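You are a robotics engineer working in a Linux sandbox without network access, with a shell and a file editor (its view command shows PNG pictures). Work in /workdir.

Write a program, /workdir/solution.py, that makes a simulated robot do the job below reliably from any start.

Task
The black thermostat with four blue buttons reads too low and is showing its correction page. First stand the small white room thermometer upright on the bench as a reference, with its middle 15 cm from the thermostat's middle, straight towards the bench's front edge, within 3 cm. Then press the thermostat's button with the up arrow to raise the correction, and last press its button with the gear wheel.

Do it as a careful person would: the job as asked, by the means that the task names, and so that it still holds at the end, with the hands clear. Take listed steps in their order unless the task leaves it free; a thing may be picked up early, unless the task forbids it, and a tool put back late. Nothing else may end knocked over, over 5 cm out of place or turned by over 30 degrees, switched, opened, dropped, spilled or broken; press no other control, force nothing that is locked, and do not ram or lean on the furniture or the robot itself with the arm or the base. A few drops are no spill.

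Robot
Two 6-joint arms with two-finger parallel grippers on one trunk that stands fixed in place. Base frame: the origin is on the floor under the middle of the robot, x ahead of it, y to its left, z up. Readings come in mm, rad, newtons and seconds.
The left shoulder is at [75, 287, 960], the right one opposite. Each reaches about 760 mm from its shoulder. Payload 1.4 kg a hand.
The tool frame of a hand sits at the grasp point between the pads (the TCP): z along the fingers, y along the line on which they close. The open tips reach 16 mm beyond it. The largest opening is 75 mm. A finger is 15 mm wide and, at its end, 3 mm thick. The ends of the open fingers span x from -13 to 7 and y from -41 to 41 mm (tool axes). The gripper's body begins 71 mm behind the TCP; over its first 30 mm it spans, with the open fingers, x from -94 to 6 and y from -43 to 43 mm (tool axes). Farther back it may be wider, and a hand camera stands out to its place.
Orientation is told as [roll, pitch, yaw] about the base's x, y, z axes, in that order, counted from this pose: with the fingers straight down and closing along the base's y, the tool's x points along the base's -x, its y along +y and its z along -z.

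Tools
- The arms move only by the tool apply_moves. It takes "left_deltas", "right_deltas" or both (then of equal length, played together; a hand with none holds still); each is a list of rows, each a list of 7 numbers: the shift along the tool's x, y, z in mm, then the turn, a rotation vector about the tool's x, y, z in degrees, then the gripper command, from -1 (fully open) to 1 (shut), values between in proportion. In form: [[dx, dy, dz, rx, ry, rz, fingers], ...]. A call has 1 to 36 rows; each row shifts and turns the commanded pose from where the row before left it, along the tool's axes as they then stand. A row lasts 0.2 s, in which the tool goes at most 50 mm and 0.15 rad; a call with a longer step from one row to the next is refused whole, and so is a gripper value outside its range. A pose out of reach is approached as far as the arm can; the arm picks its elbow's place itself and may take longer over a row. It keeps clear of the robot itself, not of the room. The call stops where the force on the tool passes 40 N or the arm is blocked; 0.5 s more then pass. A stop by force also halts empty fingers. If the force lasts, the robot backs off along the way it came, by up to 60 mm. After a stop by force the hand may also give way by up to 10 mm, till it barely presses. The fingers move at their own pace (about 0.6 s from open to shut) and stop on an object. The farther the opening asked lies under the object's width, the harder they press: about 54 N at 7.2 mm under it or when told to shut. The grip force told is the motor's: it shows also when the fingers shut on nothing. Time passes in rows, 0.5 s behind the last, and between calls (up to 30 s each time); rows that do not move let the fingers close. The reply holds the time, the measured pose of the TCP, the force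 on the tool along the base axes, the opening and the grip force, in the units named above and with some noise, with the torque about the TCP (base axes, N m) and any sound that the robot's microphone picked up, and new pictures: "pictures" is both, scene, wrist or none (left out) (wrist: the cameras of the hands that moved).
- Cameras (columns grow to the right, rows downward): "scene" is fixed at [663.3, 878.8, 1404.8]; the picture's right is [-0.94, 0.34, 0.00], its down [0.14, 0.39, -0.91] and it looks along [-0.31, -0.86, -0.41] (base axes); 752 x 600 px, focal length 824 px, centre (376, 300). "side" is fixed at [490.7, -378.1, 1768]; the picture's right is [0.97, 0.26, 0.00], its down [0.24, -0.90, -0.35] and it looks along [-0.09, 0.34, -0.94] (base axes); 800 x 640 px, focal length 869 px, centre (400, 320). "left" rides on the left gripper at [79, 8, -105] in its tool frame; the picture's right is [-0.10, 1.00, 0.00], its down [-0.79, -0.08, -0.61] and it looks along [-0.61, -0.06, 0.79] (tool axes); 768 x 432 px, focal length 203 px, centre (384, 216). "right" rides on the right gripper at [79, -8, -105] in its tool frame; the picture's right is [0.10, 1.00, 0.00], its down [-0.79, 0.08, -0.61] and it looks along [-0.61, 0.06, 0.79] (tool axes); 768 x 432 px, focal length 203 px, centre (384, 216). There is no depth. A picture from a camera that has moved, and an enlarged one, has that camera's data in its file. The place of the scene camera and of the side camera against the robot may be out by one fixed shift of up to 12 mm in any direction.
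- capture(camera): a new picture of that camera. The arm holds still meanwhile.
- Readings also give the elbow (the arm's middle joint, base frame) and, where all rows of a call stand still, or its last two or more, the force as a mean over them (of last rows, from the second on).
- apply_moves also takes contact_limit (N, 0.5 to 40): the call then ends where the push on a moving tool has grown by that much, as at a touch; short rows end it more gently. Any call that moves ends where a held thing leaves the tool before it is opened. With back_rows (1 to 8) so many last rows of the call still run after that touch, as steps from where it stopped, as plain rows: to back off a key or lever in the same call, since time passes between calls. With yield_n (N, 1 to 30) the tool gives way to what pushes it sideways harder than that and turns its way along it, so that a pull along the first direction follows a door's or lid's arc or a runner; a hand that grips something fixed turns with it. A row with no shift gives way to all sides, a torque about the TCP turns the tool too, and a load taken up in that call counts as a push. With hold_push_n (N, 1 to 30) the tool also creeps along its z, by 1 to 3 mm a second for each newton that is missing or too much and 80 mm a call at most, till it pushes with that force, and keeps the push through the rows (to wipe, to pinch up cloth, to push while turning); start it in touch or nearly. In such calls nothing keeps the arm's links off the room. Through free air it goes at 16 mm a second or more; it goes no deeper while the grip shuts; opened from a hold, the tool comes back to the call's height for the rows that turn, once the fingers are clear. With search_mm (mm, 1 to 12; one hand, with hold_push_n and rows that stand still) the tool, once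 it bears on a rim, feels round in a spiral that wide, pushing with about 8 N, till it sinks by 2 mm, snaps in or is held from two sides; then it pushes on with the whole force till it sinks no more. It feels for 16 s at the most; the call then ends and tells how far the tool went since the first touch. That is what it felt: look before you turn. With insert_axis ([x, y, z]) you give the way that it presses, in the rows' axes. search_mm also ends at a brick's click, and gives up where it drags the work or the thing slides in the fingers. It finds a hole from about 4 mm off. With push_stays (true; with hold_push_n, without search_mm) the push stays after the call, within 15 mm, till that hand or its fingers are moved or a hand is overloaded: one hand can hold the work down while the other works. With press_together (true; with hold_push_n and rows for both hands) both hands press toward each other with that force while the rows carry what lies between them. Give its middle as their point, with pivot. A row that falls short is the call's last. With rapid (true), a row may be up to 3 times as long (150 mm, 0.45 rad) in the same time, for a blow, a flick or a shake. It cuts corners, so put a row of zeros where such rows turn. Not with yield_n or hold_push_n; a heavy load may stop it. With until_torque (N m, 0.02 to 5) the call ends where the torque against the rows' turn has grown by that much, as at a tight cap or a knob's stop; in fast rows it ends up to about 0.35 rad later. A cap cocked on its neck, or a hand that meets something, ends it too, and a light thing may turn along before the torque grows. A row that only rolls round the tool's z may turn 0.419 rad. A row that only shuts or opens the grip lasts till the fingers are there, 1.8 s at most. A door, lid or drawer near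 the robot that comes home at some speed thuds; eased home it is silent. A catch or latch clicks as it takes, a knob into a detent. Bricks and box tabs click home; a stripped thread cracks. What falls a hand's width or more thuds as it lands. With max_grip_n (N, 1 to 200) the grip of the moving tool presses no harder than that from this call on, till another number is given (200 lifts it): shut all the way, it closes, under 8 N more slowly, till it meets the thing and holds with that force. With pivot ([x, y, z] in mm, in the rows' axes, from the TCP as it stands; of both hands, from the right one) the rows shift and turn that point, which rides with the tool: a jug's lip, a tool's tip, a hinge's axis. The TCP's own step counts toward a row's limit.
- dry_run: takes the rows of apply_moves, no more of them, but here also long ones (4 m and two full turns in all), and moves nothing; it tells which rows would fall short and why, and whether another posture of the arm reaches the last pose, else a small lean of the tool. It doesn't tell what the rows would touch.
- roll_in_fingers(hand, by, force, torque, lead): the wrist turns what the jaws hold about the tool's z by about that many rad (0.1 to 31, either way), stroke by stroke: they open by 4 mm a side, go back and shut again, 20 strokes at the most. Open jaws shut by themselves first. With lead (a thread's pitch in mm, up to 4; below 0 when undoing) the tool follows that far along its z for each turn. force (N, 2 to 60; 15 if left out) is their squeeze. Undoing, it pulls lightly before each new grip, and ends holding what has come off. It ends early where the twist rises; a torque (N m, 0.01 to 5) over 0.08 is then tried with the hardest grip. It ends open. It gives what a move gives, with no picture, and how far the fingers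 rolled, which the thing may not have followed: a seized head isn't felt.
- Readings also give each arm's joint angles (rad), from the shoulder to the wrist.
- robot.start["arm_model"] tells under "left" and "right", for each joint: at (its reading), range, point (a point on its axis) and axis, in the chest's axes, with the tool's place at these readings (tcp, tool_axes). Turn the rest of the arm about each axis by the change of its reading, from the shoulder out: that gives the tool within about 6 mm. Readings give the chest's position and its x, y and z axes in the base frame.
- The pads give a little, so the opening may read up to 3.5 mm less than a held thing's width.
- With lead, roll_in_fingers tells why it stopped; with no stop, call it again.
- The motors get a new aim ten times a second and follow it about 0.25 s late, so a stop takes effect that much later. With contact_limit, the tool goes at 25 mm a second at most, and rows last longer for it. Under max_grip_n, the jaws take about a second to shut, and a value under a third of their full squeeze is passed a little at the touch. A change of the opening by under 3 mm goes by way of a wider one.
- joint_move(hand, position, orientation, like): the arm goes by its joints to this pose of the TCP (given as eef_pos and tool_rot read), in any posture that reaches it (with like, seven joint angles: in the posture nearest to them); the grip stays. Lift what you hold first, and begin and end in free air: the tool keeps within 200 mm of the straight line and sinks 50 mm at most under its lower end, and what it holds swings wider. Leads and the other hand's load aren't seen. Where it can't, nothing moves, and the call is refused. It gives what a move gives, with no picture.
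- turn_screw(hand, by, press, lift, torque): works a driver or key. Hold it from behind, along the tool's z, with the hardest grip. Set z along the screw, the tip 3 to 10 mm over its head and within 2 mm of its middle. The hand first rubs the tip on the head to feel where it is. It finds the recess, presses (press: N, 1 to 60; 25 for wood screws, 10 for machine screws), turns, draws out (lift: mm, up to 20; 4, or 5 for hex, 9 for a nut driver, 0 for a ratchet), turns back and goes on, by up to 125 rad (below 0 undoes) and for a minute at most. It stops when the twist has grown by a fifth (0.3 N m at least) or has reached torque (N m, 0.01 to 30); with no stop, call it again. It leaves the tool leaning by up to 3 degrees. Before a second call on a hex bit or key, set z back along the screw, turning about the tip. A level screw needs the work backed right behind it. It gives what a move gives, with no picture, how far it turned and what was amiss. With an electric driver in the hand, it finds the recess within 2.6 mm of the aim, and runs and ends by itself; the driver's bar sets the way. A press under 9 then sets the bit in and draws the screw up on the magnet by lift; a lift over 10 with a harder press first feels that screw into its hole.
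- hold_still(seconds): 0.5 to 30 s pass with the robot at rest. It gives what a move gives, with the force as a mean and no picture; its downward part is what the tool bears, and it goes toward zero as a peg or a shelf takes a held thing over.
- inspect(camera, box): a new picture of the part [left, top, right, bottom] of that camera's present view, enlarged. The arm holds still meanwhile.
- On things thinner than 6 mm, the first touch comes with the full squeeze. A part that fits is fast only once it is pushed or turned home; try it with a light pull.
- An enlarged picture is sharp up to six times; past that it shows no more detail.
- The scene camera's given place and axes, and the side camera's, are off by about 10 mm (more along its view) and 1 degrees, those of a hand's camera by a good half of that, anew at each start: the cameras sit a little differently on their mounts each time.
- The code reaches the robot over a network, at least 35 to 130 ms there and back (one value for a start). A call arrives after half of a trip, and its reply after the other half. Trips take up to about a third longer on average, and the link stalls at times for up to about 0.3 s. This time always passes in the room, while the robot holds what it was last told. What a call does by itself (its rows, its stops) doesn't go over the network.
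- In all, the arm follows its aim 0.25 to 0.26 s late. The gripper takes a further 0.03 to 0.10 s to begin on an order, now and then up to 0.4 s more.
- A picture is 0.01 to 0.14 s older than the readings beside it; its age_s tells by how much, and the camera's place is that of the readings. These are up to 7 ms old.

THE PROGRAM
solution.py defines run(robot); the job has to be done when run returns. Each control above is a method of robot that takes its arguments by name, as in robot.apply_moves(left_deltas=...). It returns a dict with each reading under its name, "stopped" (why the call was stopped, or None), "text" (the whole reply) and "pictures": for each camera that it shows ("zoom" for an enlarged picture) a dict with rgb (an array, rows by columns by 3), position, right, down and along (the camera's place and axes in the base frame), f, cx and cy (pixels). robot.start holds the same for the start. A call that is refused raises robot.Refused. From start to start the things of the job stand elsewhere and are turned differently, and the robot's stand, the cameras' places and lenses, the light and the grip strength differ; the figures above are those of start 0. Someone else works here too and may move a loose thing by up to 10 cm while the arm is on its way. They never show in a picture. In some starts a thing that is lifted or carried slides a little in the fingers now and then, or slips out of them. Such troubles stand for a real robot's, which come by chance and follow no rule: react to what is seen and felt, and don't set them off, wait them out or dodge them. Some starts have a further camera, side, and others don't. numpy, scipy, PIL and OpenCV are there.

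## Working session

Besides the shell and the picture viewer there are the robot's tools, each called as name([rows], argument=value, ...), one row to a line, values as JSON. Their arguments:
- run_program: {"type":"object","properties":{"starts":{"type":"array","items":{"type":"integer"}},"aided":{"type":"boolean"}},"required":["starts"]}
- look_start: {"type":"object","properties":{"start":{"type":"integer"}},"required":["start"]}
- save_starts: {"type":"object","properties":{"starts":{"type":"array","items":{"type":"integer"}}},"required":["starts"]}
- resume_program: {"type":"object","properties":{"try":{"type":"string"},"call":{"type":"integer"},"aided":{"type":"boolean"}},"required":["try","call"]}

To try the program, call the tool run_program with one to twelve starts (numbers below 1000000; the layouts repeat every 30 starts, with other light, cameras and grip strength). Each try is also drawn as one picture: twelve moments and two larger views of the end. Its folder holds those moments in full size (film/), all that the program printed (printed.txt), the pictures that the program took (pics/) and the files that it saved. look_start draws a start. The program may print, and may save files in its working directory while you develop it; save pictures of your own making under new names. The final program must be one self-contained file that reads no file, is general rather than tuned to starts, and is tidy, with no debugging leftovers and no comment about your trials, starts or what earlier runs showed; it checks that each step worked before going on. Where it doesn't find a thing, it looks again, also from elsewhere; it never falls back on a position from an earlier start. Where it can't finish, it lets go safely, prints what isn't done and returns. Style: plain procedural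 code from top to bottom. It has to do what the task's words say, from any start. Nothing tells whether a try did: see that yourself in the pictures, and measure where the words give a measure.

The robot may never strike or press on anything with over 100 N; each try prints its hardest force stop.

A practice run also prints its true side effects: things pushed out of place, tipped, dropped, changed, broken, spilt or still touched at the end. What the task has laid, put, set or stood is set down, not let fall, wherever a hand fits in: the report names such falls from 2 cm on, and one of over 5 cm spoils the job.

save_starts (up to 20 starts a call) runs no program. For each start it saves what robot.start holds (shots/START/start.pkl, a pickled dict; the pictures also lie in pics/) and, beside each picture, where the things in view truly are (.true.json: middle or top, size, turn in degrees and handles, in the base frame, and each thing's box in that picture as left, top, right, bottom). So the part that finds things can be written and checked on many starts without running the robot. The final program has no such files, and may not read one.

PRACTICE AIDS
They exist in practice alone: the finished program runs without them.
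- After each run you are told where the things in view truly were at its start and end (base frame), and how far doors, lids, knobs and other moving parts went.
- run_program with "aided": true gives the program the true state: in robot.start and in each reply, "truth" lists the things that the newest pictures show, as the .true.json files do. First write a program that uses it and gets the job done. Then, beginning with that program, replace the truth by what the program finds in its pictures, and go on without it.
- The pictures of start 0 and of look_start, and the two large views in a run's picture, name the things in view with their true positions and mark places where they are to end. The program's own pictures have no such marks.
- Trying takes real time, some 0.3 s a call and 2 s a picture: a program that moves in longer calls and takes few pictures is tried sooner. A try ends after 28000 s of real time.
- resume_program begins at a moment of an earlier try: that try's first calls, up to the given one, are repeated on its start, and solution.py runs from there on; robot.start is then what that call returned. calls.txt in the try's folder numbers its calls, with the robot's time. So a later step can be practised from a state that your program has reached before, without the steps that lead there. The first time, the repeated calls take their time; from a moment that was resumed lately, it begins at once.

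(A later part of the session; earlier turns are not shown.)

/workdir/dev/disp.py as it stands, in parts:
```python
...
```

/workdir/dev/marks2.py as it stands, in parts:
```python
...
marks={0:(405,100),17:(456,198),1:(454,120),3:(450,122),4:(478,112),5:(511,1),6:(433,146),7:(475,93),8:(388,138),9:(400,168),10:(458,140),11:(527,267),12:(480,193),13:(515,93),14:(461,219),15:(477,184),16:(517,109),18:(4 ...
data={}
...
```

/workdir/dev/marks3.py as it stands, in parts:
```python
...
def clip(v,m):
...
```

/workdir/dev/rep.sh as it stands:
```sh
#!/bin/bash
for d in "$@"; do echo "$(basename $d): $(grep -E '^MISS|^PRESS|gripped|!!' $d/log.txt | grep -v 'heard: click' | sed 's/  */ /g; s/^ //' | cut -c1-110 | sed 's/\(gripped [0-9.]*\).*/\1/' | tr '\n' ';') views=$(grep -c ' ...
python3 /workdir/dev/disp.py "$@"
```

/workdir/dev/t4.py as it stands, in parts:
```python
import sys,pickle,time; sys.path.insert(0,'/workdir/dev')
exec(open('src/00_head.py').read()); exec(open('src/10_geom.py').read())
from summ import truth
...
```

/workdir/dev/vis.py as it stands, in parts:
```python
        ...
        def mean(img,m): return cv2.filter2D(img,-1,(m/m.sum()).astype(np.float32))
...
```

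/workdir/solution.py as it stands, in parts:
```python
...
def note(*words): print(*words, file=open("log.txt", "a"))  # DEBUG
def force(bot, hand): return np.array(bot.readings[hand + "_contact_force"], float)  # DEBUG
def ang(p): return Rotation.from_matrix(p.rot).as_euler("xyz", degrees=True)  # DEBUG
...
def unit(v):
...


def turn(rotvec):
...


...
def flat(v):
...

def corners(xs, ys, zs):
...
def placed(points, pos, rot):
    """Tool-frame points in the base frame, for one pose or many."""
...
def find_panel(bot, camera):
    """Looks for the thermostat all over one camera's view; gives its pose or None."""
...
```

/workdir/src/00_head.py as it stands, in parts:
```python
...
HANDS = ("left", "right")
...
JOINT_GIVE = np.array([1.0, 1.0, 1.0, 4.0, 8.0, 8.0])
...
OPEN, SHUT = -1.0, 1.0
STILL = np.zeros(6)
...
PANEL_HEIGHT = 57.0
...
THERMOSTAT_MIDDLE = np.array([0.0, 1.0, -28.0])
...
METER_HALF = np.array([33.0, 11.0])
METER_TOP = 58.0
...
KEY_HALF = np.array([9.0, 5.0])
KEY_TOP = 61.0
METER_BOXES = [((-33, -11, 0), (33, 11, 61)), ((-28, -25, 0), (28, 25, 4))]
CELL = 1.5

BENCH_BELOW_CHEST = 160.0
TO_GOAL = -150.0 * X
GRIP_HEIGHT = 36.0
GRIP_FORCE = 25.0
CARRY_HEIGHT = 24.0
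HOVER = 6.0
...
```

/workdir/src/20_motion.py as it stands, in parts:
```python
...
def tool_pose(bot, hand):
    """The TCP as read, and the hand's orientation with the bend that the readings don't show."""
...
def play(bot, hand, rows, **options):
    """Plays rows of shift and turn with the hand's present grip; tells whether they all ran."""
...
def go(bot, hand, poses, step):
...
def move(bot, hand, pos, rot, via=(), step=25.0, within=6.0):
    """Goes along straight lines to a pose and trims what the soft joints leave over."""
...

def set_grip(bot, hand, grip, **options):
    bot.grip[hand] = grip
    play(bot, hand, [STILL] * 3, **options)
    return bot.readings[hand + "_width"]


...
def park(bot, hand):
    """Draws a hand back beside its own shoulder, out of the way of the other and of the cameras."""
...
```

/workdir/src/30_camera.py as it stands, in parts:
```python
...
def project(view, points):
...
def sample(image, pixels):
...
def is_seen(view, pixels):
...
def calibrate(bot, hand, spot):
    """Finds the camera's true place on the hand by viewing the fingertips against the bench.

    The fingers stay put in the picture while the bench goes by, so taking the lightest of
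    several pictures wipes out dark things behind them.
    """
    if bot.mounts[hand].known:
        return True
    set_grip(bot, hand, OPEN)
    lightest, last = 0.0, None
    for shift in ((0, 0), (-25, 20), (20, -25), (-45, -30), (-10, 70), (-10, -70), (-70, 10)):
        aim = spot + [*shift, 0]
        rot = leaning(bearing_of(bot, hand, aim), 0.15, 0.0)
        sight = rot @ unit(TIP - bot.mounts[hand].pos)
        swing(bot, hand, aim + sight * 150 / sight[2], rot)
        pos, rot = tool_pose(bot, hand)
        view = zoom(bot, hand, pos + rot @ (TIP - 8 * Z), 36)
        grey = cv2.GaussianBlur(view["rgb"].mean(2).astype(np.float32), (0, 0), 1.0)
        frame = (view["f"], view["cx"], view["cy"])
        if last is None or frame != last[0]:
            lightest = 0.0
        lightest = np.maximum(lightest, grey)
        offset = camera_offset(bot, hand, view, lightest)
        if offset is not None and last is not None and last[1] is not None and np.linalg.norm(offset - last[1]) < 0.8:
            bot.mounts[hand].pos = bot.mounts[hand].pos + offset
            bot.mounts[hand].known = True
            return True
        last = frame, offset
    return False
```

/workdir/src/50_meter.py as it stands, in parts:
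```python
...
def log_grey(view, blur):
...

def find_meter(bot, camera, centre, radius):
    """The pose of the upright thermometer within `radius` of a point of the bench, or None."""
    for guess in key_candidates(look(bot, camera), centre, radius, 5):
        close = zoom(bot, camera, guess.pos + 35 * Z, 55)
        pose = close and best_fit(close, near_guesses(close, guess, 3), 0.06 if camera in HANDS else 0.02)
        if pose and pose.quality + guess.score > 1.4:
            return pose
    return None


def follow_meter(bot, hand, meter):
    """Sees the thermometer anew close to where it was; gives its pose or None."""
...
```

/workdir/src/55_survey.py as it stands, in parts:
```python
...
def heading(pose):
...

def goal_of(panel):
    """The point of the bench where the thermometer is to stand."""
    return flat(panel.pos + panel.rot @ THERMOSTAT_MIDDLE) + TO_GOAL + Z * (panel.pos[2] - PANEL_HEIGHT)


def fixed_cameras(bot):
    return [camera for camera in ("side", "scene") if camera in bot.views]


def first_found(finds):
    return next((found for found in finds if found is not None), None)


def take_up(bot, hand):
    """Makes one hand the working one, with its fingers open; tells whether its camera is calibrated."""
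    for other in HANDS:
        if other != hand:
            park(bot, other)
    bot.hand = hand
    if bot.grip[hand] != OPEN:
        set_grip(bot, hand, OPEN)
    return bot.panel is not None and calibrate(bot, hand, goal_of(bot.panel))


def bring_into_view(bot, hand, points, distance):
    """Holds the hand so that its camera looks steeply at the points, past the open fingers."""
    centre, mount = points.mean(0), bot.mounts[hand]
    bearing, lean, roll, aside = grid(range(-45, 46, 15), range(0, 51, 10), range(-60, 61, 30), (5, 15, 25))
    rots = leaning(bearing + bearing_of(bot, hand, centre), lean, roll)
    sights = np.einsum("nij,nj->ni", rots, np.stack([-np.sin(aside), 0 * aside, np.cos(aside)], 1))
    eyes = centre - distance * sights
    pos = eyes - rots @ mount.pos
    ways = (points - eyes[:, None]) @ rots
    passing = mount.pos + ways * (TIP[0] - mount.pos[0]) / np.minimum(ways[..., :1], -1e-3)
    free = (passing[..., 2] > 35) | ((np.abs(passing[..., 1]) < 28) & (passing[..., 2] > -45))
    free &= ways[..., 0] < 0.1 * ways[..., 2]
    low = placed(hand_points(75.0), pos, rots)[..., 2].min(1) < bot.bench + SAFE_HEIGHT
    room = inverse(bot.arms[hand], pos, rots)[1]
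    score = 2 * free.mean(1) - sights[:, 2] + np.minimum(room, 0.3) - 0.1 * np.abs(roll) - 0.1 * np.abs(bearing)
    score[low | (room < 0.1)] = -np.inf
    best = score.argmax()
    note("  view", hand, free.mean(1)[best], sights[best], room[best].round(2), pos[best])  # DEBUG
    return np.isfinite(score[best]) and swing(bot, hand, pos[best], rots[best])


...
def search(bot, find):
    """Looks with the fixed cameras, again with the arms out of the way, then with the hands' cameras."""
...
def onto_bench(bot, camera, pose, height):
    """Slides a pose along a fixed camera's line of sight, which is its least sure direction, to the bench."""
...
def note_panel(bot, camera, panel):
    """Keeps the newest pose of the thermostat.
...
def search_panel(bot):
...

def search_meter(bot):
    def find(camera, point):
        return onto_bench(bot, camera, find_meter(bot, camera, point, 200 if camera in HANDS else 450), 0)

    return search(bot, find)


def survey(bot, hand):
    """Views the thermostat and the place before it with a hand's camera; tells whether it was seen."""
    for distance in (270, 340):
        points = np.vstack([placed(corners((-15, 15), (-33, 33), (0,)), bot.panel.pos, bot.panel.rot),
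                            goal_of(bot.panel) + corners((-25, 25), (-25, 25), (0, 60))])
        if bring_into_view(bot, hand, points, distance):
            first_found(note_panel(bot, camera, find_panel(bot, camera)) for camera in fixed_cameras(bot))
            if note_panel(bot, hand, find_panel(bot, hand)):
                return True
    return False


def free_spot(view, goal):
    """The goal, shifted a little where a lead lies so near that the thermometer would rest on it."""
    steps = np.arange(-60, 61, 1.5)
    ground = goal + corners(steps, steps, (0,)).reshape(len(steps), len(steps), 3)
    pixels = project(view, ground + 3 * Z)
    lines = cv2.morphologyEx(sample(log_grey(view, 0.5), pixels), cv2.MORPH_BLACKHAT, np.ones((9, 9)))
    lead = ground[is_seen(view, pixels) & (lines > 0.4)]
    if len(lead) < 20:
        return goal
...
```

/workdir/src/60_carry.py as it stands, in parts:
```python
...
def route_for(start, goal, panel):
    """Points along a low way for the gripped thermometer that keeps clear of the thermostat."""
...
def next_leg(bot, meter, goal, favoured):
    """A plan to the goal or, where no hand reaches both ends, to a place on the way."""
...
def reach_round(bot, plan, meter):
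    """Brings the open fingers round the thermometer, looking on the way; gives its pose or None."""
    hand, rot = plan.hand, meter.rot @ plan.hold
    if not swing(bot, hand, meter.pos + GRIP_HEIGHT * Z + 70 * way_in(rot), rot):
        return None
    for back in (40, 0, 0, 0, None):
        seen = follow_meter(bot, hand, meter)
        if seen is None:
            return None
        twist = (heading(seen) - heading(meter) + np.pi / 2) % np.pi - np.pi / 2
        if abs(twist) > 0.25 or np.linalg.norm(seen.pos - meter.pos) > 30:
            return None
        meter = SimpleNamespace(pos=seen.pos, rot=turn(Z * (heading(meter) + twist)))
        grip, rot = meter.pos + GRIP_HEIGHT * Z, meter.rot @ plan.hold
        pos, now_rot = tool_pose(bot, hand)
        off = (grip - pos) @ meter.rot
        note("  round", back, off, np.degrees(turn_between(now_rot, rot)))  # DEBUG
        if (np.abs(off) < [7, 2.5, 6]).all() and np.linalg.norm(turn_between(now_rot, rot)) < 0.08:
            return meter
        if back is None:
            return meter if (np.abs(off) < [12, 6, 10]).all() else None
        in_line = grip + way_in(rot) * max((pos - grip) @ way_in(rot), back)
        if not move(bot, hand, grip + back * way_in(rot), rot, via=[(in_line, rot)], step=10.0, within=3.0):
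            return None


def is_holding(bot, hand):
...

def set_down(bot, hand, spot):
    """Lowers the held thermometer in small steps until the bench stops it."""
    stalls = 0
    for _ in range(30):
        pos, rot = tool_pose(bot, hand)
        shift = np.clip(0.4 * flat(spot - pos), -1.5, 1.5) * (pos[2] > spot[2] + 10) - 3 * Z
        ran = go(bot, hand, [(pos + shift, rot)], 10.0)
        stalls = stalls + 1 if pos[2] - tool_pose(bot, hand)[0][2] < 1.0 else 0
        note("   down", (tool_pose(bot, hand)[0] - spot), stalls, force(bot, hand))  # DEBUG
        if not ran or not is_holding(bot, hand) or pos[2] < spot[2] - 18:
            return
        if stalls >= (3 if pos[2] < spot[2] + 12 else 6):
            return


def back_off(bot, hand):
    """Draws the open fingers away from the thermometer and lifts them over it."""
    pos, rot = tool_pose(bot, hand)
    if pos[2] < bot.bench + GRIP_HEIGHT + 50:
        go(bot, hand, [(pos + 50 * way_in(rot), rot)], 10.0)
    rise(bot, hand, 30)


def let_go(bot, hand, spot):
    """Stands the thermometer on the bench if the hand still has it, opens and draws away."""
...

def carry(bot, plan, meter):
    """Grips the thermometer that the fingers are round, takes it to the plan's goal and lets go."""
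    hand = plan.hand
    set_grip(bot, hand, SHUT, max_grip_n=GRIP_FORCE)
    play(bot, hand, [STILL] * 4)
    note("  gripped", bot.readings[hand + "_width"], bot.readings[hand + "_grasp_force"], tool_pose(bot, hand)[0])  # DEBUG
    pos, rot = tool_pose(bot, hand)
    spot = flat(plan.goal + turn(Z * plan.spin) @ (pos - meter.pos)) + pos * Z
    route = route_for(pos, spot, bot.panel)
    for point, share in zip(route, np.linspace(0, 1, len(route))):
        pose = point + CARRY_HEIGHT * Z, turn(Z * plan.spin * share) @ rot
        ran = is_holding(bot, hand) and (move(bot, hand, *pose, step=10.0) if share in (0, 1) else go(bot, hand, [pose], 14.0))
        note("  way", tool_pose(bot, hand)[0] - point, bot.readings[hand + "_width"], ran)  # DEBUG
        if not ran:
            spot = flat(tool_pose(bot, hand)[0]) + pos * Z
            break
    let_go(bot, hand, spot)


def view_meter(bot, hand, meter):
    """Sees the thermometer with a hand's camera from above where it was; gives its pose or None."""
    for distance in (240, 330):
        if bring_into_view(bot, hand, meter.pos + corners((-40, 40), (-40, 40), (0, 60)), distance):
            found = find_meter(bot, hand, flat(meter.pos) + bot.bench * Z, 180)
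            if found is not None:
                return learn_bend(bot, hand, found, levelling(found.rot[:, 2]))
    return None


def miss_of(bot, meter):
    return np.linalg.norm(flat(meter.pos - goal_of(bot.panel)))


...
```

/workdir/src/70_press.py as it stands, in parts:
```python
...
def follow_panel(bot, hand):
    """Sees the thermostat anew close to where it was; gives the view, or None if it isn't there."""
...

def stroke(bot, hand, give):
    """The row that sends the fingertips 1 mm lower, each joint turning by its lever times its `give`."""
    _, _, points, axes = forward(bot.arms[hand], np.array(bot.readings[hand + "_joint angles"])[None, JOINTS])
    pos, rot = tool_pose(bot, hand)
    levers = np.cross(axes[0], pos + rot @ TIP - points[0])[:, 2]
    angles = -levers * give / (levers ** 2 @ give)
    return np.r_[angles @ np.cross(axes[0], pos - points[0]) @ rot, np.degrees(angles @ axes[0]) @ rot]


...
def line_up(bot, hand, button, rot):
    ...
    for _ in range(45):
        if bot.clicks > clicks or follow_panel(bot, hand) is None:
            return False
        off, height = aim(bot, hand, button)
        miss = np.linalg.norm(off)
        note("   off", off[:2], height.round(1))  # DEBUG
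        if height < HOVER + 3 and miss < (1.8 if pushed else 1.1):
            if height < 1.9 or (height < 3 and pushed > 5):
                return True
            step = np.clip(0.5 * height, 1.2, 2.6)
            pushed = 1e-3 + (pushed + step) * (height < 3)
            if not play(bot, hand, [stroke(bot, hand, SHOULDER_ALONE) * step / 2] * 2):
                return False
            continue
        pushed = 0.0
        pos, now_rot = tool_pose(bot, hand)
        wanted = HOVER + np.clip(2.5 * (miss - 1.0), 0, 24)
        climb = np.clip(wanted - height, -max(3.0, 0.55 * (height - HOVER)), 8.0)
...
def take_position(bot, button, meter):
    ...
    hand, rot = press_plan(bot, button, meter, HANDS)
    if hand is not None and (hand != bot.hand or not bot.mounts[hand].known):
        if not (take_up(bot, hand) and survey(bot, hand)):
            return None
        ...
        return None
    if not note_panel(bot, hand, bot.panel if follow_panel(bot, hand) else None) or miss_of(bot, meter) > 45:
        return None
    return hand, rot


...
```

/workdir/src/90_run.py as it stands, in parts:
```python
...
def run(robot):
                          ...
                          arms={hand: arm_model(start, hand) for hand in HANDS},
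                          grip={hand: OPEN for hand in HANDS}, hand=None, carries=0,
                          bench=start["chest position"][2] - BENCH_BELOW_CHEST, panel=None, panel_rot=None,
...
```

```bash
cd /workdir; cp -r src dev/src_before_aim; python3 - <<'EOF'
import re
def edit(p,a,b,cnt=1):
    s=open(p).read(); assert s.count(a)>=1,(p,a); open(p,'w').write(s.replace(a,b) if cnt==0 else s.replace(a,b,cnt))
def cut(p,start,end=None,new=''):
    s=open(p).read(); i=s.index(start); j=s.index(end,i) if end else len(s); open(p,'w').write(s[:i]+new+s[j:])

edit('src/00_head.py','''KEY_TOP = 61.0
''','''KEY_TOP = 61.0
MIDDLE_BEHIND_KEY = 5.0
''')
edit('src/00_head.py','''TO_GOAL = -150.0 * X
''','''TO_GOAL = -150.0 * X
SKEW_LEVER = np.array([85.0, -52.0, 0.0])
MOST_SKEW = 13.0
''')

edit('src/50_meter.py','''def find_meter(bot''','''def note_back(bot, view, meter):
    """Keeps which way the thermometer's back faces, if a broad side is in view: the front has digits."""
    eye = (view["position"] - meter.pos) @ meter.rot
    side = np.sign(eye[1])
    face = corners(range(-22, 23, 2), (side * METER_HALF[1],), range(26, 45, 2)).reshape(23, 10, 3)
    pixels = project(view, meter.pos + face @ meter.rot.T)
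    if side * unit(eye - face.mean((0, 1)))[1] > 0.13 and is_seen(view, pixels).all():
        has_digits = np.abs(np.diff(sample(log_grey(view, 0.7), pixels), axis=0)).mean() > 0.03
        bot.back = meter.rot[:, 1] * (-side if has_digits else side)
        note("  BACK", bot.back)  # DEBUG


def middle_of(bot, meter):
    """The point of the bench under the thermometer's middle; its foot sticks out at the back."""
    behind = np.round(meter.rot[:, 1] @ bot.back) * MIDDLE_BEHIND_KEY
    return flat(meter.pos + meter.rot @ [0, behind, METER_TOP]) + meter.pos * Z


def find_meter(bot''')
edit('src/50_meter.py','''        if pose and pose.quality + guess.score > 1.4:
''','''        if pose and pose.quality + guess.score > 1.4:
            note_back(bot, close, pose)
''')

cut('src/55_survey.py','def goal_of','def fixed_cameras','''def goal_of(panel):
    """The point of the bench where the thermometer's middle is to stand.

    A thermostat that sits askew has been pulled aside by its leads. The aim then takes up to
    MOST_SKEW of the tolerance, so as to suit its undisturbed place as well as its present one.
    """
    skew = SKEW_LEVER * heading(panel) + TO_GOAL[0] * flat(panel.rot[:, 2])
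    skew *= MOST_SKEW / max(np.linalg.norm(skew), MOST_SKEW)
    return flat(panel.pos + panel.rot @ THERMOSTAT_MIDDLE) + TO_GOAL + skew + Z * (panel.pos[2] - PANEL_HEIGHT)


''')
cut('src/55_survey.py','def search_meter',None,'''def search_meter(bot):
    """Finds the thermometer anywhere on the bench and, if a fixed camera tells, which way it faces."""
    def find(camera, point):
        return onto_bench(bot, camera, find_meter(bot, camera, point, 200 if camera in HANDS else 450), 0)

    bot.back = np.zeros(3)
    meter = search(bot, find)
    for camera in reversed(fixed_cameras(bot)):
        if meter is not None and not bot.back.any():
            find_meter(bot, camera, meter.pos, 70)
    return meter


def survey(bot, hand):
    """Views the thermostat and the place before it with a hand's camera; tells whether it was seen."""
    for distance in (270, 340, 300):
        take_up(bot, hand)
        points = np.vstack([placed(corners((-15, 15), (-33, 33), (0,)), bot.panel.pos, bot.panel.rot),
                            goal_of(bot.panel) + corners((-25, 25), (-25, 25), (0, 60))])
        if bring_into_view(bot, hand, points, distance):
            first_found(note_panel(bot, camera, find_panel(bot, camera)) for camera in fixed_cameras(bot))
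            if note_panel(bot, hand, find_panel(bot, hand)):
                return True
        if distance == 340 and search_panel(bot) is None:
            break
    return False
''')

edit('src/60_carry.py','''        seen = follow_meter(bot, hand, meter)
        if seen is None:''','''        eye = placed(bot.mounts[hand].pos[None], *tool_pose(bot, hand))[0]
        seen = follow_meter(bot, hand, meter) if eye[2] > meter.pos[2] + KEY_TOP + 25 else meter
        if seen is None:''')
cut('src/60_carry.py','def set_down','def back_off','''def set_down(bot, hand, spot):
    """Lowers the held thermometer in small steps until the bench stops it."""
    stalls = 0
    for _ in range(30):
        pos, rot = tool_pose(bot, hand)
        if stalls:
            ran = play(bot, hand, [4 * stroke(bot, hand, JOINT_GIVE), STILL])
        else:
            ran = go(bot, hand, [(pos + np.clip(0.4 * flat(spot - pos), -1.5, 1.5) - 3 * Z, rot)], 10.0)
        stalls = stalls + 1 if pos[2] - tool_pose(bot, hand)[0][2] < 1.0 else 0
        note("   down", (tool_pose(bot, hand)[0] - spot), stalls, force(bot, hand))  # DEBUG
        if not ran or not is_holding(bot, hand) or pos[2] < spot[2] - 18:
            return
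        if stalls >= (3 if pos[2] < spot[2] + 12 else 6):
            return


''')
cut('src/60_carry.py','def miss_of',None,'''def way_to_goal(bot, meter):
    return flat(goal_of(bot.panel) - middle_of(bot, meter))


def move_meter(bot, meter, shift):
    """Carries the thermometer to the goal, or by a measured `shift`; gives its expected pose or None."""
    plan = next_leg(bot, meter, goal_of(bot.panel), bot.hand)
    if plan is None:
        return None
    hand = plan.hand
    if shift is None:
        survey(bot, hand)
    if shift is None or hand != bot.hand:
        take_up(bot, hand)
        meter = view_meter(bot, hand, meter)
        plan = meter and next_leg(bot, meter, goal_of(bot.panel), hand)
        if plan is None or plan.hand != hand:
            return plan and meter
    meter = reach_round(bot, plan, meter)
    if meter is None:
        back_off(bot, hand)
        return None
    spin, middle = turn(Z * plan.spin), middle_of(bot, meter)
    goal = plan.goal if shift is None else middle + shift
    carry(bot, hand, middle, goal, plan.spin)
    bot.back, bot.carries = spin @ bot.back, bot.carries + 1
    return SimpleNamespace(pos=flat(goal + spin @ (meter.pos - middle)) + bot.bench * Z, rot=spin @ meter.rot)


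def stand_meter(bot, meter):
    """Sees that the thermometer stands in its place, and carries it there until it does.

    `meter` is its last checked pose, if any. The check is made by the hand on the goal's side,
    whose camera can look straight down on it. Gives its pose, or None on failure.
    """
    allowed = 18.0 if meter else 7.0
    for _ in range(12):
        meter, shift = meter or search_meter(bot), None
        if meter is None:
            return None
        if np.linalg.norm(way_to_goal(bot, meter)) < 60:
            hand = HANDS[int(goal_of(bot.panel)[1] < 0)]
            meter = find_meter(bot, hand, goal_of(bot.panel), 120) if survey(bot, hand) else None
            if meter is None:
                continue
            shift = way_to_goal(bot, meter)
            note("MISS", -shift, ang(meter)[:2], np.round(meter.rot[:, 1] @ bot.back))  # DEBUG
            if np.linalg.norm(shift) < allowed:
                return meter
            allowed = min(allowed + 2, 18.0)
        meter = move_meter(bot, meter, shift)
    return None
''')
cut('src/60_carry.py','def carry(bot','def view_meter','''def carry(bot, hand, start, goal, spin):
    """Grips the thermometer that the fingers are round, takes it from start to goal and lets go."""
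    set_grip(bot, hand, SHUT, max_grip_n=GRIP_FORCE)
    play(bot, hand, [STILL] * 4)
    note("  gripped", bot.readings[hand + "_width"], bot.readings[hand + "_grasp_force"], tool_pose(bot, hand)[0])  # DEBUG
    pos, rot = tool_pose(bot, hand)
    spot = flat(goal + turn(Z * spin) @ (pos - start)) + pos * Z
    route = route_for(pos, spot, bot.panel)
    for point, share in zip(route, np.linspace(0, 1, len(route))):
        pose = point + CARRY_HEIGHT * Z, turn(Z * spin * share) @ rot
        ran = is_holding(bot, hand) and (move(bot, hand, *pose, step=10.0) if share in (0, 1) else go(bot, hand, [pose], 14.0))
        note("  way", tool_pose(bot, hand)[0] - point, bot.readings[hand + "_width"], ran)  # DEBUG
        if not ran:
            spot = flat(tool_pose(bot, hand)[0]) + pos * Z
            break
    let_go(bot, hand, spot)


''')
# stroke belongs with the motions
s=open('src/70_press.py').read(); i=s.index('def stroke'); j=s.index('def aim'); st=s[i:j]
open('src/70_press.py','w').write(s[:i]+s[j:])
edit('src/20_motion.py','def set_grip',st+'def set_grip')
edit('src/70_press.py','''        if not (take_up(bot, hand) and survey(bot, hand)):''','''        if not (survey(bot, hand) and bot.mounts[hand].known):''')
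edit('src/70_press.py','''    if not note_panel(bot, hand, bot.panel if follow_panel(bot, hand) else None) or miss_of(bot, meter) > 45:
        return None
    return hand, rot''','''    if follow_panel(bot, hand) is None:
        return None
    note_panel(bot, hand, bot.panel)
    return (hand, rot) if np.linalg.norm(way_to_goal(bot, meter)) < 45 else None''')
edit('src/90_run.py','''hand=None, carries=0,''','''hand=None, carries=0, back=np.zeros(3),''')
cut('src/55_survey.py','def take_up','def bring_into_view','''def take_up(bot, hand):
    """Makes one hand the working one, with its fingers open and its camera calibrated."""
    for other in HANDS:
        if other != hand:
            park(bot, other)
    bot.hand = hand
    if bot.grip[hand] != OPEN:
        set_grip(bot, hand, OPEN)
    if bot.panel is not None and not bot.mounts[hand].known:
        calibrate(bot, hand, goal_of(bot.panel))


''')
edit('src/30_camera.py','''    if bot.mounts[hand].known:
        return True
    set_grip(bot, hand, OPEN)
''','')
edit('src/30_camera.py','''            return True
        last = frame, offset
    return False''','''            return
        last = frame, offset''')
EOF
cat > dev/score.py <<'EOF'
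"""score.py 'start:x,y' ... -> distance of the thermometer's true middle from the words' goal and from the mark"""
import sys,numpy as np
sys.path.insert(0,'/workdir/dev')
from marks2 import marks,data
mid={5:(661.5,1),13:(682,80)}
for a in sys.argv[1:]:
    s,p=a.split(':'); s=int(s); p=np.array(eval(p),float); t=data[s%30][0]
    w=np.array(t['centre'][:2] if t else mid[s%30])-[150,0]; m=np.array(marks.get(s%30,w))
    print(f'{s} (layout {s%30}): words {np.linalg.norm(p-w):.0f} {p-w}, mark {np.linalg.norm(p-m):.0f}')
EOF
bash dev/build.sh; grep -n "miss_of\|free_spot" solution.py
```

```text
(no output)
```

run_program(starts=[17,9,26,23,29,11])

```text
start 17: the program ran to its end; ended at 158 s after 153 calls; force stops 0; side effects: none; picture: runs/044_start17/film.png
truly, at the start (base frame, mm): room thermometer middle [529.0, 58.0, 829.0], turned 155.0 degrees; work bench top [700.0, 150.0, 800.0], turned -90.0 degrees; up arrow button middle [639.0, 205.0, 857.0], slid to -0.0 (shut 0.0, open 1.0); settings button middle [634.0, 154.0, 856.0], slid to -0.0 (shut 0.0, open 1.0); fan plug middle [616.0, -136.0, 807.0], turned 11.0 degrees; fan lock ring middle [615.0, -125.0, 808.0], turned to 360.0 degrees (shut 0.0, open 360.0); pencil middle [680.0, -462.0, 804.0], turned -4.0 degrees; fan lead middle [732.0, -332.0, 802.0]; unit button middle [532.0, 63.0, 858.0], slid to -0.0 (shut 0.0, open 2.0); down arrow button middle [624.0, 207.0, 858.0], slid to -0.0 (shut 0.0, open 1.0); power button middle [619.0, 155.0, 857.0], slid to -0.0 (shut 0.0, open 1.0); heater lead middle [622.0, 234.0, 806.0]; thermostat middle [627.0, 182.0, 830.0], turned -95.0 degrees; heater lock ring middle [616.0, 131.0, 834.0], turned to 0.0 degrees (shut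 0.0, open 360.0); heater plug middle [615.0, 120.0, 834.0], turned 148.0 degrees; notebook middle [700.0, -590.0, 806.0], turned -84.0 degrees
truly, at the end (base frame, mm): room thermometer middle [469.0, 185.0, 829.0], turned 153.0 degrees; work bench top [700.0, 150.0, 800.0], turned -90.0 degrees; up arrow button middle [639.0, 205.0, 857.0], slid to -0.0 (shut 0.0, open 1.0); settings button middle [634.0, 154.0, 856.0], slid to -0.0 (shut 0.0, open 1.0); unit button middle [472.0, 190.0, 858.0], slid to -0.0 (shut 0.0, open 2.0); pencil middle [680.0, -462.0, 804.0], turned -4.0 degrees; down arrow button middle [624.0, 206.0, 858.0], slid to -0.0 (shut 0.0, open 1.0); heater lead middle [622.0, 233.0, 806.0]
truly, parts that move: up arrow button slides from 0 (shut) to 1 (open) mm: -0 at the start, -0 to -0 on the way, -0 at the end; settings button slides from 0 (shut) to 1 (open) mm: -0 at the start, -0 to -0 on the way, -0 at the end; fan lock ring turns from 0 (shut) to 360 (open) degrees: 360 at the start, 360 to 360 on the way, 360 at the end; unit button slides from 0 (shut) to 2 (open) mm: -0 at the start, -0 to -0 on the way, -0 at the end; down arrow button slides from 0 (shut) to 1 (open) mm: -0 at the start, -0 to -0 on the way, -0 at the end; power button slides from 0 (shut) to 1 (open) mm: -0 at the start, -0 to -0 on the way, -0 at the end; heater lock ring turns from 0 (shut) to 360 (open) degrees: 0 at the start, 0 to 0 on the way, 0 at the end; output socket slides from 0 (shut) to 0 (open) mm: 0 at the start, 0 to 0 on the way, -0 at the end
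Done: standing the thermometer 15 cm before the thermostat
Done: pressing the up button
Done: pressing the gear button

start 9: the program ran to its end; ended at 153 s after 131 calls; force stops 0; side effects: none; picture: runs/044_start9/film.png
truly, at the start (base frame, mm): room thermometer middle [533.0, -14.0, 829.0], turned -92.0 degrees; work bench top [700.0, 100.0, 800.0], turned -90.0 degrees; up arrow button middle [552.0, 212.0, 857.0], slid to -0.0 (shut 0.0, open 1.0); settings button middle [549.0, 161.0, 859.0], slid to -0.0 (shut 0.0, open 1.0); power button middle [534.0, 161.0, 859.0], slid to -0.0 (shut 0.0, open 1.0); down arrow button middle [537.0, 213.0, 857.0], slid to -0.0 (shut 0.0, open 1.0); heater lock ring middle [534.0, 135.0, 837.0], turned to 0.0 degrees (shut 0.0, open 360.0); heater plug middle [533.0, 125.0, 838.0], turned -62.0 degrees; thermostat middle [543.0, 186.0, 831.0], turned -93.0 degrees; unit button middle [527.0, -14.0, 858.0], slid to -0.0 (shut 0.0, open 2.0); sensor housing middle [585.0, 185.0, 833.0], slid to 0.0 (shut 0.0, open 0.0); sensor cap middle [598.0, 184.0, 833.0], turned -93.0 degrees; heater lead middle [596.0, 206.0, 808.0]; supply lead middle [663.0, 95.0, 807.0]; fan plug middle [616.0, -186.0, 807.0], turned 11.0 degrees; fan lock ring middle [615.0, -175.0, 808.0], turned to 360.0 degrees (shut 0.0, open 360.0)
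truly, at the end (base frame, mm): room thermometer middle [396.0, 178.0, 829.0], turned -92.0 degrees; work bench top [700.0, 100.0, 800.0], turned -90.0 degrees; up arrow button middle [552.0, 212.0, 857.0], slid to -0.0 (shut 0.0, open 1.0); settings button middle [548.0, 161.0, 859.0], slid to -0.0 (shut 0.0, open 1.0); unit button middle [390.0, 178.0, 858.0], slid to -0.0 (shut 0.0, open 2.0); down arrow button middle [536.0, 213.0, 857.0], slid to -0.0 (shut 0.0, open 1.0); thermostat middle [542.0, 187.0, 831.0], turned -94.0 degrees; power button middle [533.0, 161.0, 859.0], slid to -0.0 (shut 0.0, open 1.0); heater lock ring middle [533.0, 136.0, 837.0], turned to 0.0 degrees (shut 0.0, open 360.0); sensor housing middle [584.0, 185.0, 833.0], slid to 0.0 (shut 0.0, open 0.0); pencil middle [680.0, -512.0, 804.0], turned -4.0 degrees
truly, parts that move: up arrow button slides from 0 (shut) to 1 (open) mm: -0 at the start, -0 to -0 on the way, -0 at the end; settings button slides from 0 (shut) to 1 (open) mm: -0 at the start, -0 to -0 on the way, -0 at the end; power button slides from 0 (shut) to 1 (open) mm: -0 at the start, -0 to -0 on the way, -0 at the end; down arrow button slides from 0 (shut) to 1 (open) mm: -0 at the start, -0 to -0 on the way, -0 at the end; heater lock ring turns from 0 (shut) to 360 (open) degrees: 0 at the start, 0 to 0 on the way, 0 at the end; unit button slides from 0 (shut) to 2 (open) mm: -0 at the start, -0 to -0 on the way, -0 at the end; sensor housing slides from 0 (shut) to 0 (open) mm: 0 at the start, 0 to 0 on the way, 0 at the end; fan lock ring turns from 0 (shut) to 360 (open) degrees: 360 at the start, 360 to 360 on the way, 360 at the end
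Done: standing the thermometer 15 cm before the thermostat
Done: pressing the up button
Done: pressing the gear button

start 26: the program ran to its end; ended at 151 s after 131 calls; force stops 0; side effects: none; picture: runs/044_start26/film.png
truly, at the start (base frame, mm): room thermometer middle [534.0, 30.0, 829.0], turned -178.0 degrees; work bench top [700.0, 150.0, 800.0], turned -90.0 degrees; up arrow button middle [619.0, 168.0, 858.0], slid to -0.0 (shut 0.0, open 1.0); settings button middle [618.0, 117.0, 857.0], slid to -0.0 (shut 0.0, open 1.0); unit button middle [534.0, 36.0, 858.0], slid to -0.0 (shut 0.0, open 2.0); down arrow button middle [604.0, 168.0, 858.0], slid to -0.0 (shut 0.0, open 1.0); power button middle [603.0, 117.0, 858.0], slid to -0.0 (shut 0.0, open 1.0); thermostat middle [609.0, 144.0, 831.0], turned -91.0 degrees; heater lock ring middle [601.0, 92.0, 835.0], turned to 0.0 degrees (shut 0.0, open 360.0); heater lead middle [627.0, 224.0, 806.0]; heater plug middle [601.0, 81.0, 834.0], turned 163.0 degrees; sensor housing middle [650.0, 144.0, 829.0], slid to 0.0 (shut 0.0, open 0.0); fan lock ring middle [615.0, -125.0, 808.0], turned to 360.0 degrees (shut 0.0, open 360.0); sensor cap middle [664.0, 143.0, 828.0], turned -91.0 degrees; fan plug middle [616.0, -136.0, 807.0], turned 11.0 degrees
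truly, at the end (base frame, mm): room thermometer middle [445.0, 144.0, 829.0], turned -178.0 degrees; work bench top [700.0, 150.0, 800.0], turned -90.0 degrees; up arrow button middle [620.0, 167.0, 858.0], slid to -0.0 (shut 0.0, open 1.0); settings button middle [619.0, 116.0, 857.0], slid to -0.0 (shut 0.0, open 1.0); unit button middle [445.0, 150.0, 858.0], slid to -0.0 (shut 0.0, open 2.0); pencil middle [680.0, -462.0, 804.0], turned -4.0 degrees
truly, parts that move: up arrow button slides from 0 (shut) to 1 (open) mm: -0 at the start, -0 to -0 on the way, -0 at the end; settings button slides from 0 (shut) to 1 (open) mm: -0 at the start, -0 to -0 on the way, -0 at the end; unit button slides from 0 (shut) to 2 (open) mm: -0 at the start, -0 to -0 on the way, -0 at the end; down arrow button slides from 0 (shut) to 1 (open) mm: -0 at the start, -0 to -0 on the way, -0 at the end; power button slides from 0 (shut) to 1 (open) mm: -0 at the start, -0 to -0 on the way, -0 at the end; heater lock ring turns from 0 (shut) to 360 (open) degrees: 0 at the start, 0 to 0 on the way, 0 at the end; sensor housing slides from 0 (shut) to 0 (open) mm: 0 at the start, 0 to 0 on the way, 0 at the end; fan lock ring turns from 0 (shut) to 360 (open) degrees: 360 at the start, 360 to 360 on the way, 360 at the end
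Done: standing the thermometer 15 cm before the thermostat
Done: pressing the up button
Done: pressing the gear button

start 23: the program ran to its end; ended at 377 s after 307 calls; force stops 0; side effects: none; picture: runs/044_start23/film.png
truly, at the start (base frame, mm): room thermometer middle [589.0, -56.0, 829.0], turned 136.0 degrees; work bench top [750.0, 150.0, 800.0], turned -90.0 degrees; heater lock ring middle [657.0, 147.0, 834.0], turned to 0.0 degrees (shut 0.0, open 360.0); heater plug middle [655.0, 137.0, 833.0], turned 136.0 degrees; thermostat middle [673.0, 197.0, 830.0], turned -101.0 degrees; heater lead middle [665.0, 240.0, 807.0]; unit button middle [593.0, -52.0, 858.0], slid to -0.0 (shut 0.0, open 2.0); sensor housing middle [714.0, 190.0, 830.0], slid to 0.0 (shut 0.0, open 0.0); sensor cap middle [728.0, 187.0, 829.0], turned -101.0 degrees
truly, at the end (base frame, mm): room thermometer middle [589.0, -56.0, 829.0], turned 136.0 degrees; work bench top [750.0, 150.0, 800.0], turned -90.0 degrees; up arrow button middle [687.0, 219.0, 857.0], slid to -0.0 (shut 0.0, open 1.0); settings button middle [677.0, 169.0, 856.0], slid to -0.0 (shut 0.0, open 1.0)
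truly, parts that move: heater lock ring turns from 0 (shut) to 360 (open) degrees: 0 at the start, 0 to 0 on the way, 0 at the end; unit button slides from 0 (shut) to 2 (open) mm: -0 at the start, -0 to -0 on the way, -0 at the end; sensor housing slides from 0 (shut) to 0 (open) mm: 0 at the start, 0 to 0 on the way, 0 at the end; up arrow button slides from 0 (shut) to 1 (open) mm: -0 at the start, -0 to -0 on the way, -0 at the end; settings button slides from 0 (shut) to 1 (open) mm: -0 at the start, -0 to -0 on the way, -0 at the end; power button slides from 0 (shut) to 1 (open) mm: -0 at the start, -0 to -0 on the way, -0 at the end; down arrow button slides from 0 (shut) to 1 (open) mm: -0 at the start, -0 to -0 on the way, -0 at the end; output socket slides from 0 (shut) to 0 (open) mm: 0 at the start, 0 to 0 on the way, 0 at the end
Not done: standing the thermometer 15 cm before the thermostat
Not done: pressing the up button
Not done: pressing the gear button

start 29: the program ran to its end; ended at 221 s after 173 calls; force stops 0; side effects: none; picture: runs/044_start29/film.png
truly, at the start (base frame, mm): room thermometer middle [550.0, -150.0, 829.0], turned -27.0 degrees; work bench top [750.0, 50.0, 800.0], turned -90.0 degrees; unit button middle [547.0, -155.0, 858.0], slid to -0.0 (shut 0.0, open 2.0); heater lead middle [663.0, 151.0, 806.0]; heater lock ring middle [674.0, 85.0, 833.0], turned to 0.0 degrees (shut 0.0, open 360.0); heater plug middle [673.0, 74.0, 833.0], turned 133.0 degrees; thermostat middle [683.0, 136.0, 830.0], turned -94.0 degrees
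truly, at the end (base frame, mm): room thermometer middle [525.0, 147.0, 829.0], turned 32.0 degrees; work bench top [750.0, 50.0, 800.0], turned -90.0 degrees; up arrow button middle [694.0, 159.0, 858.0], slid to -0.0 (shut 0.0, open 1.0); settings button middle [690.0, 108.0, 856.0], slid to -0.0 (shut 0.0, open 1.0); unit button middle [528.0, 142.0, 858.0], slid to -0.0 (shut 0.0, open 2.0)
truly, parts that move: unit button slides from 0 (shut) to 2 (open) mm: -0 at the start, -0 to -0 on the way, -0 at the end; heater lock ring turns from 0 (shut) to 360 (open) degrees: 0 at the start, 0 to 0 on the way, 0 at the end; up arrow button slides from 0 (shut) to 1 (open) mm: -0 at the start, -0 to -0 on the way, -0 at the end; settings button slides from 0 (shut) to 1 (open) mm: -0 at the start, -0 to -0 on the way, -0 at the end; power button slides from 0 (shut) to 1 (open) mm: -0 at the start, -0 to -0 on the way, -0 at the end; down arrow button slides from 0 (shut) to 1 (open) mm: -0 at the start, -0 to -0 on the way, -0 at the end; output socket slides from 0 (shut) to 0 (open) mm: 0 at the start, 0 to 0 on the way, 0 at the end; sensor housing slides from 0 (shut) to 0 (open) mm: 0 at the start, 0 to 0 on the way, 0 at the end
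Done: standing the thermometer 15 cm before the thermostat
Done: pressing the up button
Done: pressing the gear button

start 11: the program ran to its end; ended at 167 s after 163 calls; force stops 0; side effects: none; picture: runs/044_start11/film.png
truly, at the start (base frame, mm): room thermometer middle [555.0, 5.0, 829.0], turned -26.0 degrees; work bench top [700.0, 150.0, 800.0], turned -90.0 degrees; up arrow button middle [697.0, 287.0, 858.0], slid to -0.0 (shut 0.0, open 1.0); fan plug middle [616.0, -136.0, 807.0], turned 11.0 degrees; fan lock ring middle [615.0, -125.0, 808.0], turned to 360.0 degrees (shut 0.0, open 360.0); pencil middle [680.0, -462.0, 804.0], turned -4.0 degrees; unit button middle [552.0, 0.0, 858.0], slid to -0.0 (shut 0.0, open 2.0); fan lead middle [732.0, -332.0, 802.0]; heater lead middle [628.0, 259.0, 806.0]; notebook middle [700.0, -590.0, 806.0], turned -84.0 degrees; down arrow button middle [682.0, 289.0, 858.0], slid to -0.0 (shut 0.0, open 1.0); heater lock ring middle [676.0, 213.0, 833.0], turned to 0.0 degrees (shut 0.0, open 360.0); heater plug middle [675.0, 202.0, 832.0], turned 110.0 degrees; thermostat middle [686.0, 264.0, 830.0], turned -95.0 degrees
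truly, at the end (base frame, mm): room thermometer middle [530.0, 269.0, 829.0], turned -23.0 degrees; work bench top [700.0, 150.0, 800.0], turned -90.0 degrees; up arrow button middle [697.0, 287.0, 858.0], slid to -0.0 (shut 0.0, open 1.0); settings button middle [693.0, 236.0, 856.0], slid to -0.0 (shut 0.0, open 1.0); unit button middle [527.0, 264.0, 858.0], slid to -0.0 (shut 0.0, open 2.0); heater lead middle [628.0, 259.0, 806.0]; pencil middle [680.0, -462.0, 804.0], turned -4.0 degrees; down arrow button middle [682.0, 288.0, 858.0], slid to -0.0 (shut 0.0, open 1.0)
truly, parts that move: up arrow button slides from 0 (shut) to 1 (open) mm: -0 at the start, -0 to -0 on the way, -0 at the end; fan lock ring turns from 0 (shut) to 360 (open) degrees: 360 at the start, 360 to 360 on the way, 360 at the end; unit button slides from 0 (shut) to 2 (open) mm: -0 at the start, -0 to -0 on the way, -0 at the end; down arrow button slides from 0 (shut) to 1 (open) mm: -0 at the start, -0 to -0 on the way, -0 at the end; heater lock ring turns from 0 (shut) to 360 (open) degrees: 0 at the start, 0 to 0 on the way, 0 at the end; settings button slides from 0 (shut) to 1 (open) mm: -0 at the start, -0 to -0 on the way, -0 at the end; power button slides from 0 (shut) to 1 (open) mm: -0 at the start, -0 to -0 on the way, -0 at the end; output socket slides from 0 (shut) to 0 (open) mm: 0 at the start, 0 to 0 on the way, 0 at the end
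Done: standing the thermometer 15 cm before the thermostat
Done: pressing the up button
Done: pressing the gear button
```

```bash
cd /workdir; python3 dev/score.py 17:469,185 9:396,178 26:445,144 29:525,147 11:530,269; bash dev/rep.sh runs/044_*; for s in 11 26 17; do grep -E '^   down' runs/044_start$s/log.txt | tail -4; done;  head -40 runs/044_start23/log.txt | cut -c1-150
```

```text
17 (layout 17): words 9 [-8.  3.], mark 18
9 (layout 9): words 9 [ 3. -8.], mark 11
26 (layout 26): words 14 [-14.   0.], mark 17
29 (layout 29): words 14 [-8. 11.], mark 10
11 (layout 11): words 8 [-6.  5.], mark 4
044_start11: gripped 21.6;MISS [-1.93 -4.64 -0. ] [1.13 1.15] -1.0;PRESS up 2 True;MISS [ 1.3 -6.19 -0. ] [-0.52 -0.72] -1.0;PRESS gear 1 True;MISS [-1.32 -5.53 -0. ] [1.19 1.01] -1.0; views=5 off=28 seen=1.0
044_start17: gripped 21.6;MISS [ 0.67 -5.96 -0. ] [-0.87 -0.43] 1.0;PRESS up 1 True;MISS [ 2.28 -2.14 -0. ] [0.62 0.37] 1.0;PRESS gear 1 True;MISS [ 0.4 -0.45 0. ] [5.09 3.91] 1.0; views=5 off=25 seen=1.0
044_start23:  views=24 off=0 seen=
044_start26: gripped 21.6;MISS [-3.87 -1.96 0. ] [-1.67 0.01] -1.0;PRESS up 1 True;MISS [-4.86 -0.4 -0. ] [-0.99 0.43] -1.0;PRESS gear 1 True;MISS [-5.74 0.33 -0. ] [-1.54 0.13] -1.0; views=5 off=17 seen=1.0
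044_start29: gripped 21.7;MISS [ 3.7 8.28 -0. ] [ 1.3 -0.82] 1.0;gripped 21.7;MISS [ 0.64 1.65 -0. ] [ 0.93 -0.46] 1.0;PRESS up 1 True;MISS [ 0.93 1.93 -0. ] [ 0.94 -0.39] 1.0;PRESS gear 1 True;MISS [ 0.76 1.97 -0. ] [ 0.47 -0.43] 1.0; views=6 off=15 seen=1.0
044_start9: gripped 21.6;MISS [ 0.58 -4.15 -0. ] [-1.63 1.43] -1.0;PRESS up 1 True;MISS [ 0.46 -3.9 -0. ] [-2.28 1.77] -1.0;PRESS gear 1 True;MISS [ 1.4 -2.74 0. ] [ 0.6 -1.62] -1.0; views=5 off=16 seen=1.0
   down [-0.55 -0.24 -3.  ] 0 [ 0.4 -0.3  1.5]
   down [ 0.65  0.56 -3.8 ] 1 [-1.9  0.   1.4]
   down [ 1.15  0.56 -3.9 ] 2 [-0.4  0.5  2.3]
   down [ 1.15  0.56 -4.2 ] 3 [-0.6  0.2  3.3]
   down [-1.14  1.   -0.4 ] 0 [-2.3  1.8  0.3]
   down [ 1.66 -0.7  -1.2 ] 1 [-3.6  2.   1.3]
   down [ 1.96 -1.4  -1.3 ] 2 [-2.6  1.1  1.8]
   down [ 2.26 -1.3  -1.5 ] 3 [-4.1  1.9  2.8]
   down [ 1.53 -0.23 -0.8 ] 0 [-0.5 -0.4  1.4]
   down [ 1.23 -0.73 -1.5 ] 1 [-0.1 -0.9  4. ]
   down [ 0.83 -1.33 -1.7 ] 2 [ 2.  -0.3  4.4]
   down [ 1.23 -0.53 -2.1 ] 3 [ 1.3 -0.9  4.6]
  panel 0.87
PANEL side [657.84 208.47 857.  ] [  1.95   2.99 -11.04] goal [496.21 218.24 800.  ]
  meter 0.98 [1.   1.   0.91] [580.13 -36.11 781.54] [  0.88  -1.5  136.24] [0]
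  BACK [-0.69 -0.72  0.02]
  carry left 0.88 [ 0. 50.  0.] 0.35 14.0
  carry right -inf [   0.  -40. -160.] -1.0 8.0
  offset left [-2.33 -2.47 -1.49] 0.19
  offset left [-2.3  -2.48 -1.53] 0.19
  view left 1.0 [ 0.57 -0.1  -0.82] 0.28 [503.97 217.65 986.01]
  panel 0.88
PANEL side [657.84 208.47 857.  ] [  1.97   2.94 -11.04] goal [496.27 218.29 800.  ]
  panel 0.98
  bend left [-3.17  5.94 -2.43]
PANEL left [676.92 194.62 858.75] [  1.97   2.94 -11.04] goal [515.35 204.43 801.75]
  view left 1.0 [ 0.62 -0.14 -0.77] 0.32 [536.28  -1.1  944.14]
  meter 0.98 [0.95 1.   1.  ] [595.31 -71.72 802.34] [  1.52   5.2  129.05] [0]
  BACK [-0.78 -0.63  0.03]
  bend left [-8.28  6.08 -0.64]
  carry left 1.23 [ 0. 50.  0.] 0.31 14.0
  carry right -inf [   0.  -40. -160.] -1.0 8.0
  meter 0.53 [0.   0.83 0.93] [584.76 -41.34 804.9 ] [ -6.45   0.35 121.82] [0]
  meter 0.69 [0.58 0.84 0.6 ] [587.14 -48.92 812.01] [ -3.58  -0.92 130.59] [0]
  meter 0.47 [0.55 0.24 0.71] [921.85 246.   808.02] [  0.16   0.84 138.17] [0]
  meter 0.31 [0.05 0.28 0.82] [685.63  71.45 805.65] [ 1.25 -0.44 38.82] [0]
  meter 0.46 [0.16 0.62 0.71] [713.35 227.1  772.98] [ 2.48 -1.24 78.31] [0]
  meter 0.36 [0.26 0.39 0.47] [435.46 297.81 792.7 ] [ -0.36   0.34 112.  ] [0]
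  meter 0.44 [0.66 0.22 0.44] [643.63 -15.2  786.51] [-0.09  0.56 77.39] [0]
  meter 0.38 [0.   0.62 0.6 ] [ 248.1  -289.96  781.4 ] [-0.85  1.84 94.63] [0]
  meter 0.3 [0.   0.38 0.67] [486.17 104.88 803.93] [-0.38  3.93 29.49] [0]
  meter 0.31 [0.   0.57 0.42] [ 275.52 -355.49  799.19] [ 0.62 -0.51 89.39] [0]
  meter 0.51 [0.53 0.57 0.4 ] [684.57 -38.91 799.93] [-0.01  0.41 64.39] [0]
  meter 0.27 [0.16 0.37 0.29] [449.74 112.86 804.13] [  1.35   0.09 156.78] [0]
  meter 0.99 [1.   1.   0.96] [580.02 -36.32 781.42] [  1.18  -1.41 136.3 ] [0]
  BACK [-0.69 -0.72  0.02]
  carry left 1.61 [ 0. 40.  0.] 0.3 25.0
  carry right -inf [   0.  -40. -160.] -1.0 8.0
  view left 1.0 [ 0.56 -0.11 -0.82] 0.31 [523.15 204.75 987.76]
  panel 0.89
PANEL side [657.07 207.78 858.75] [  1.97   2.96 -11.03] goal [495.49 217.59 801.75]
  panel 0.98
```

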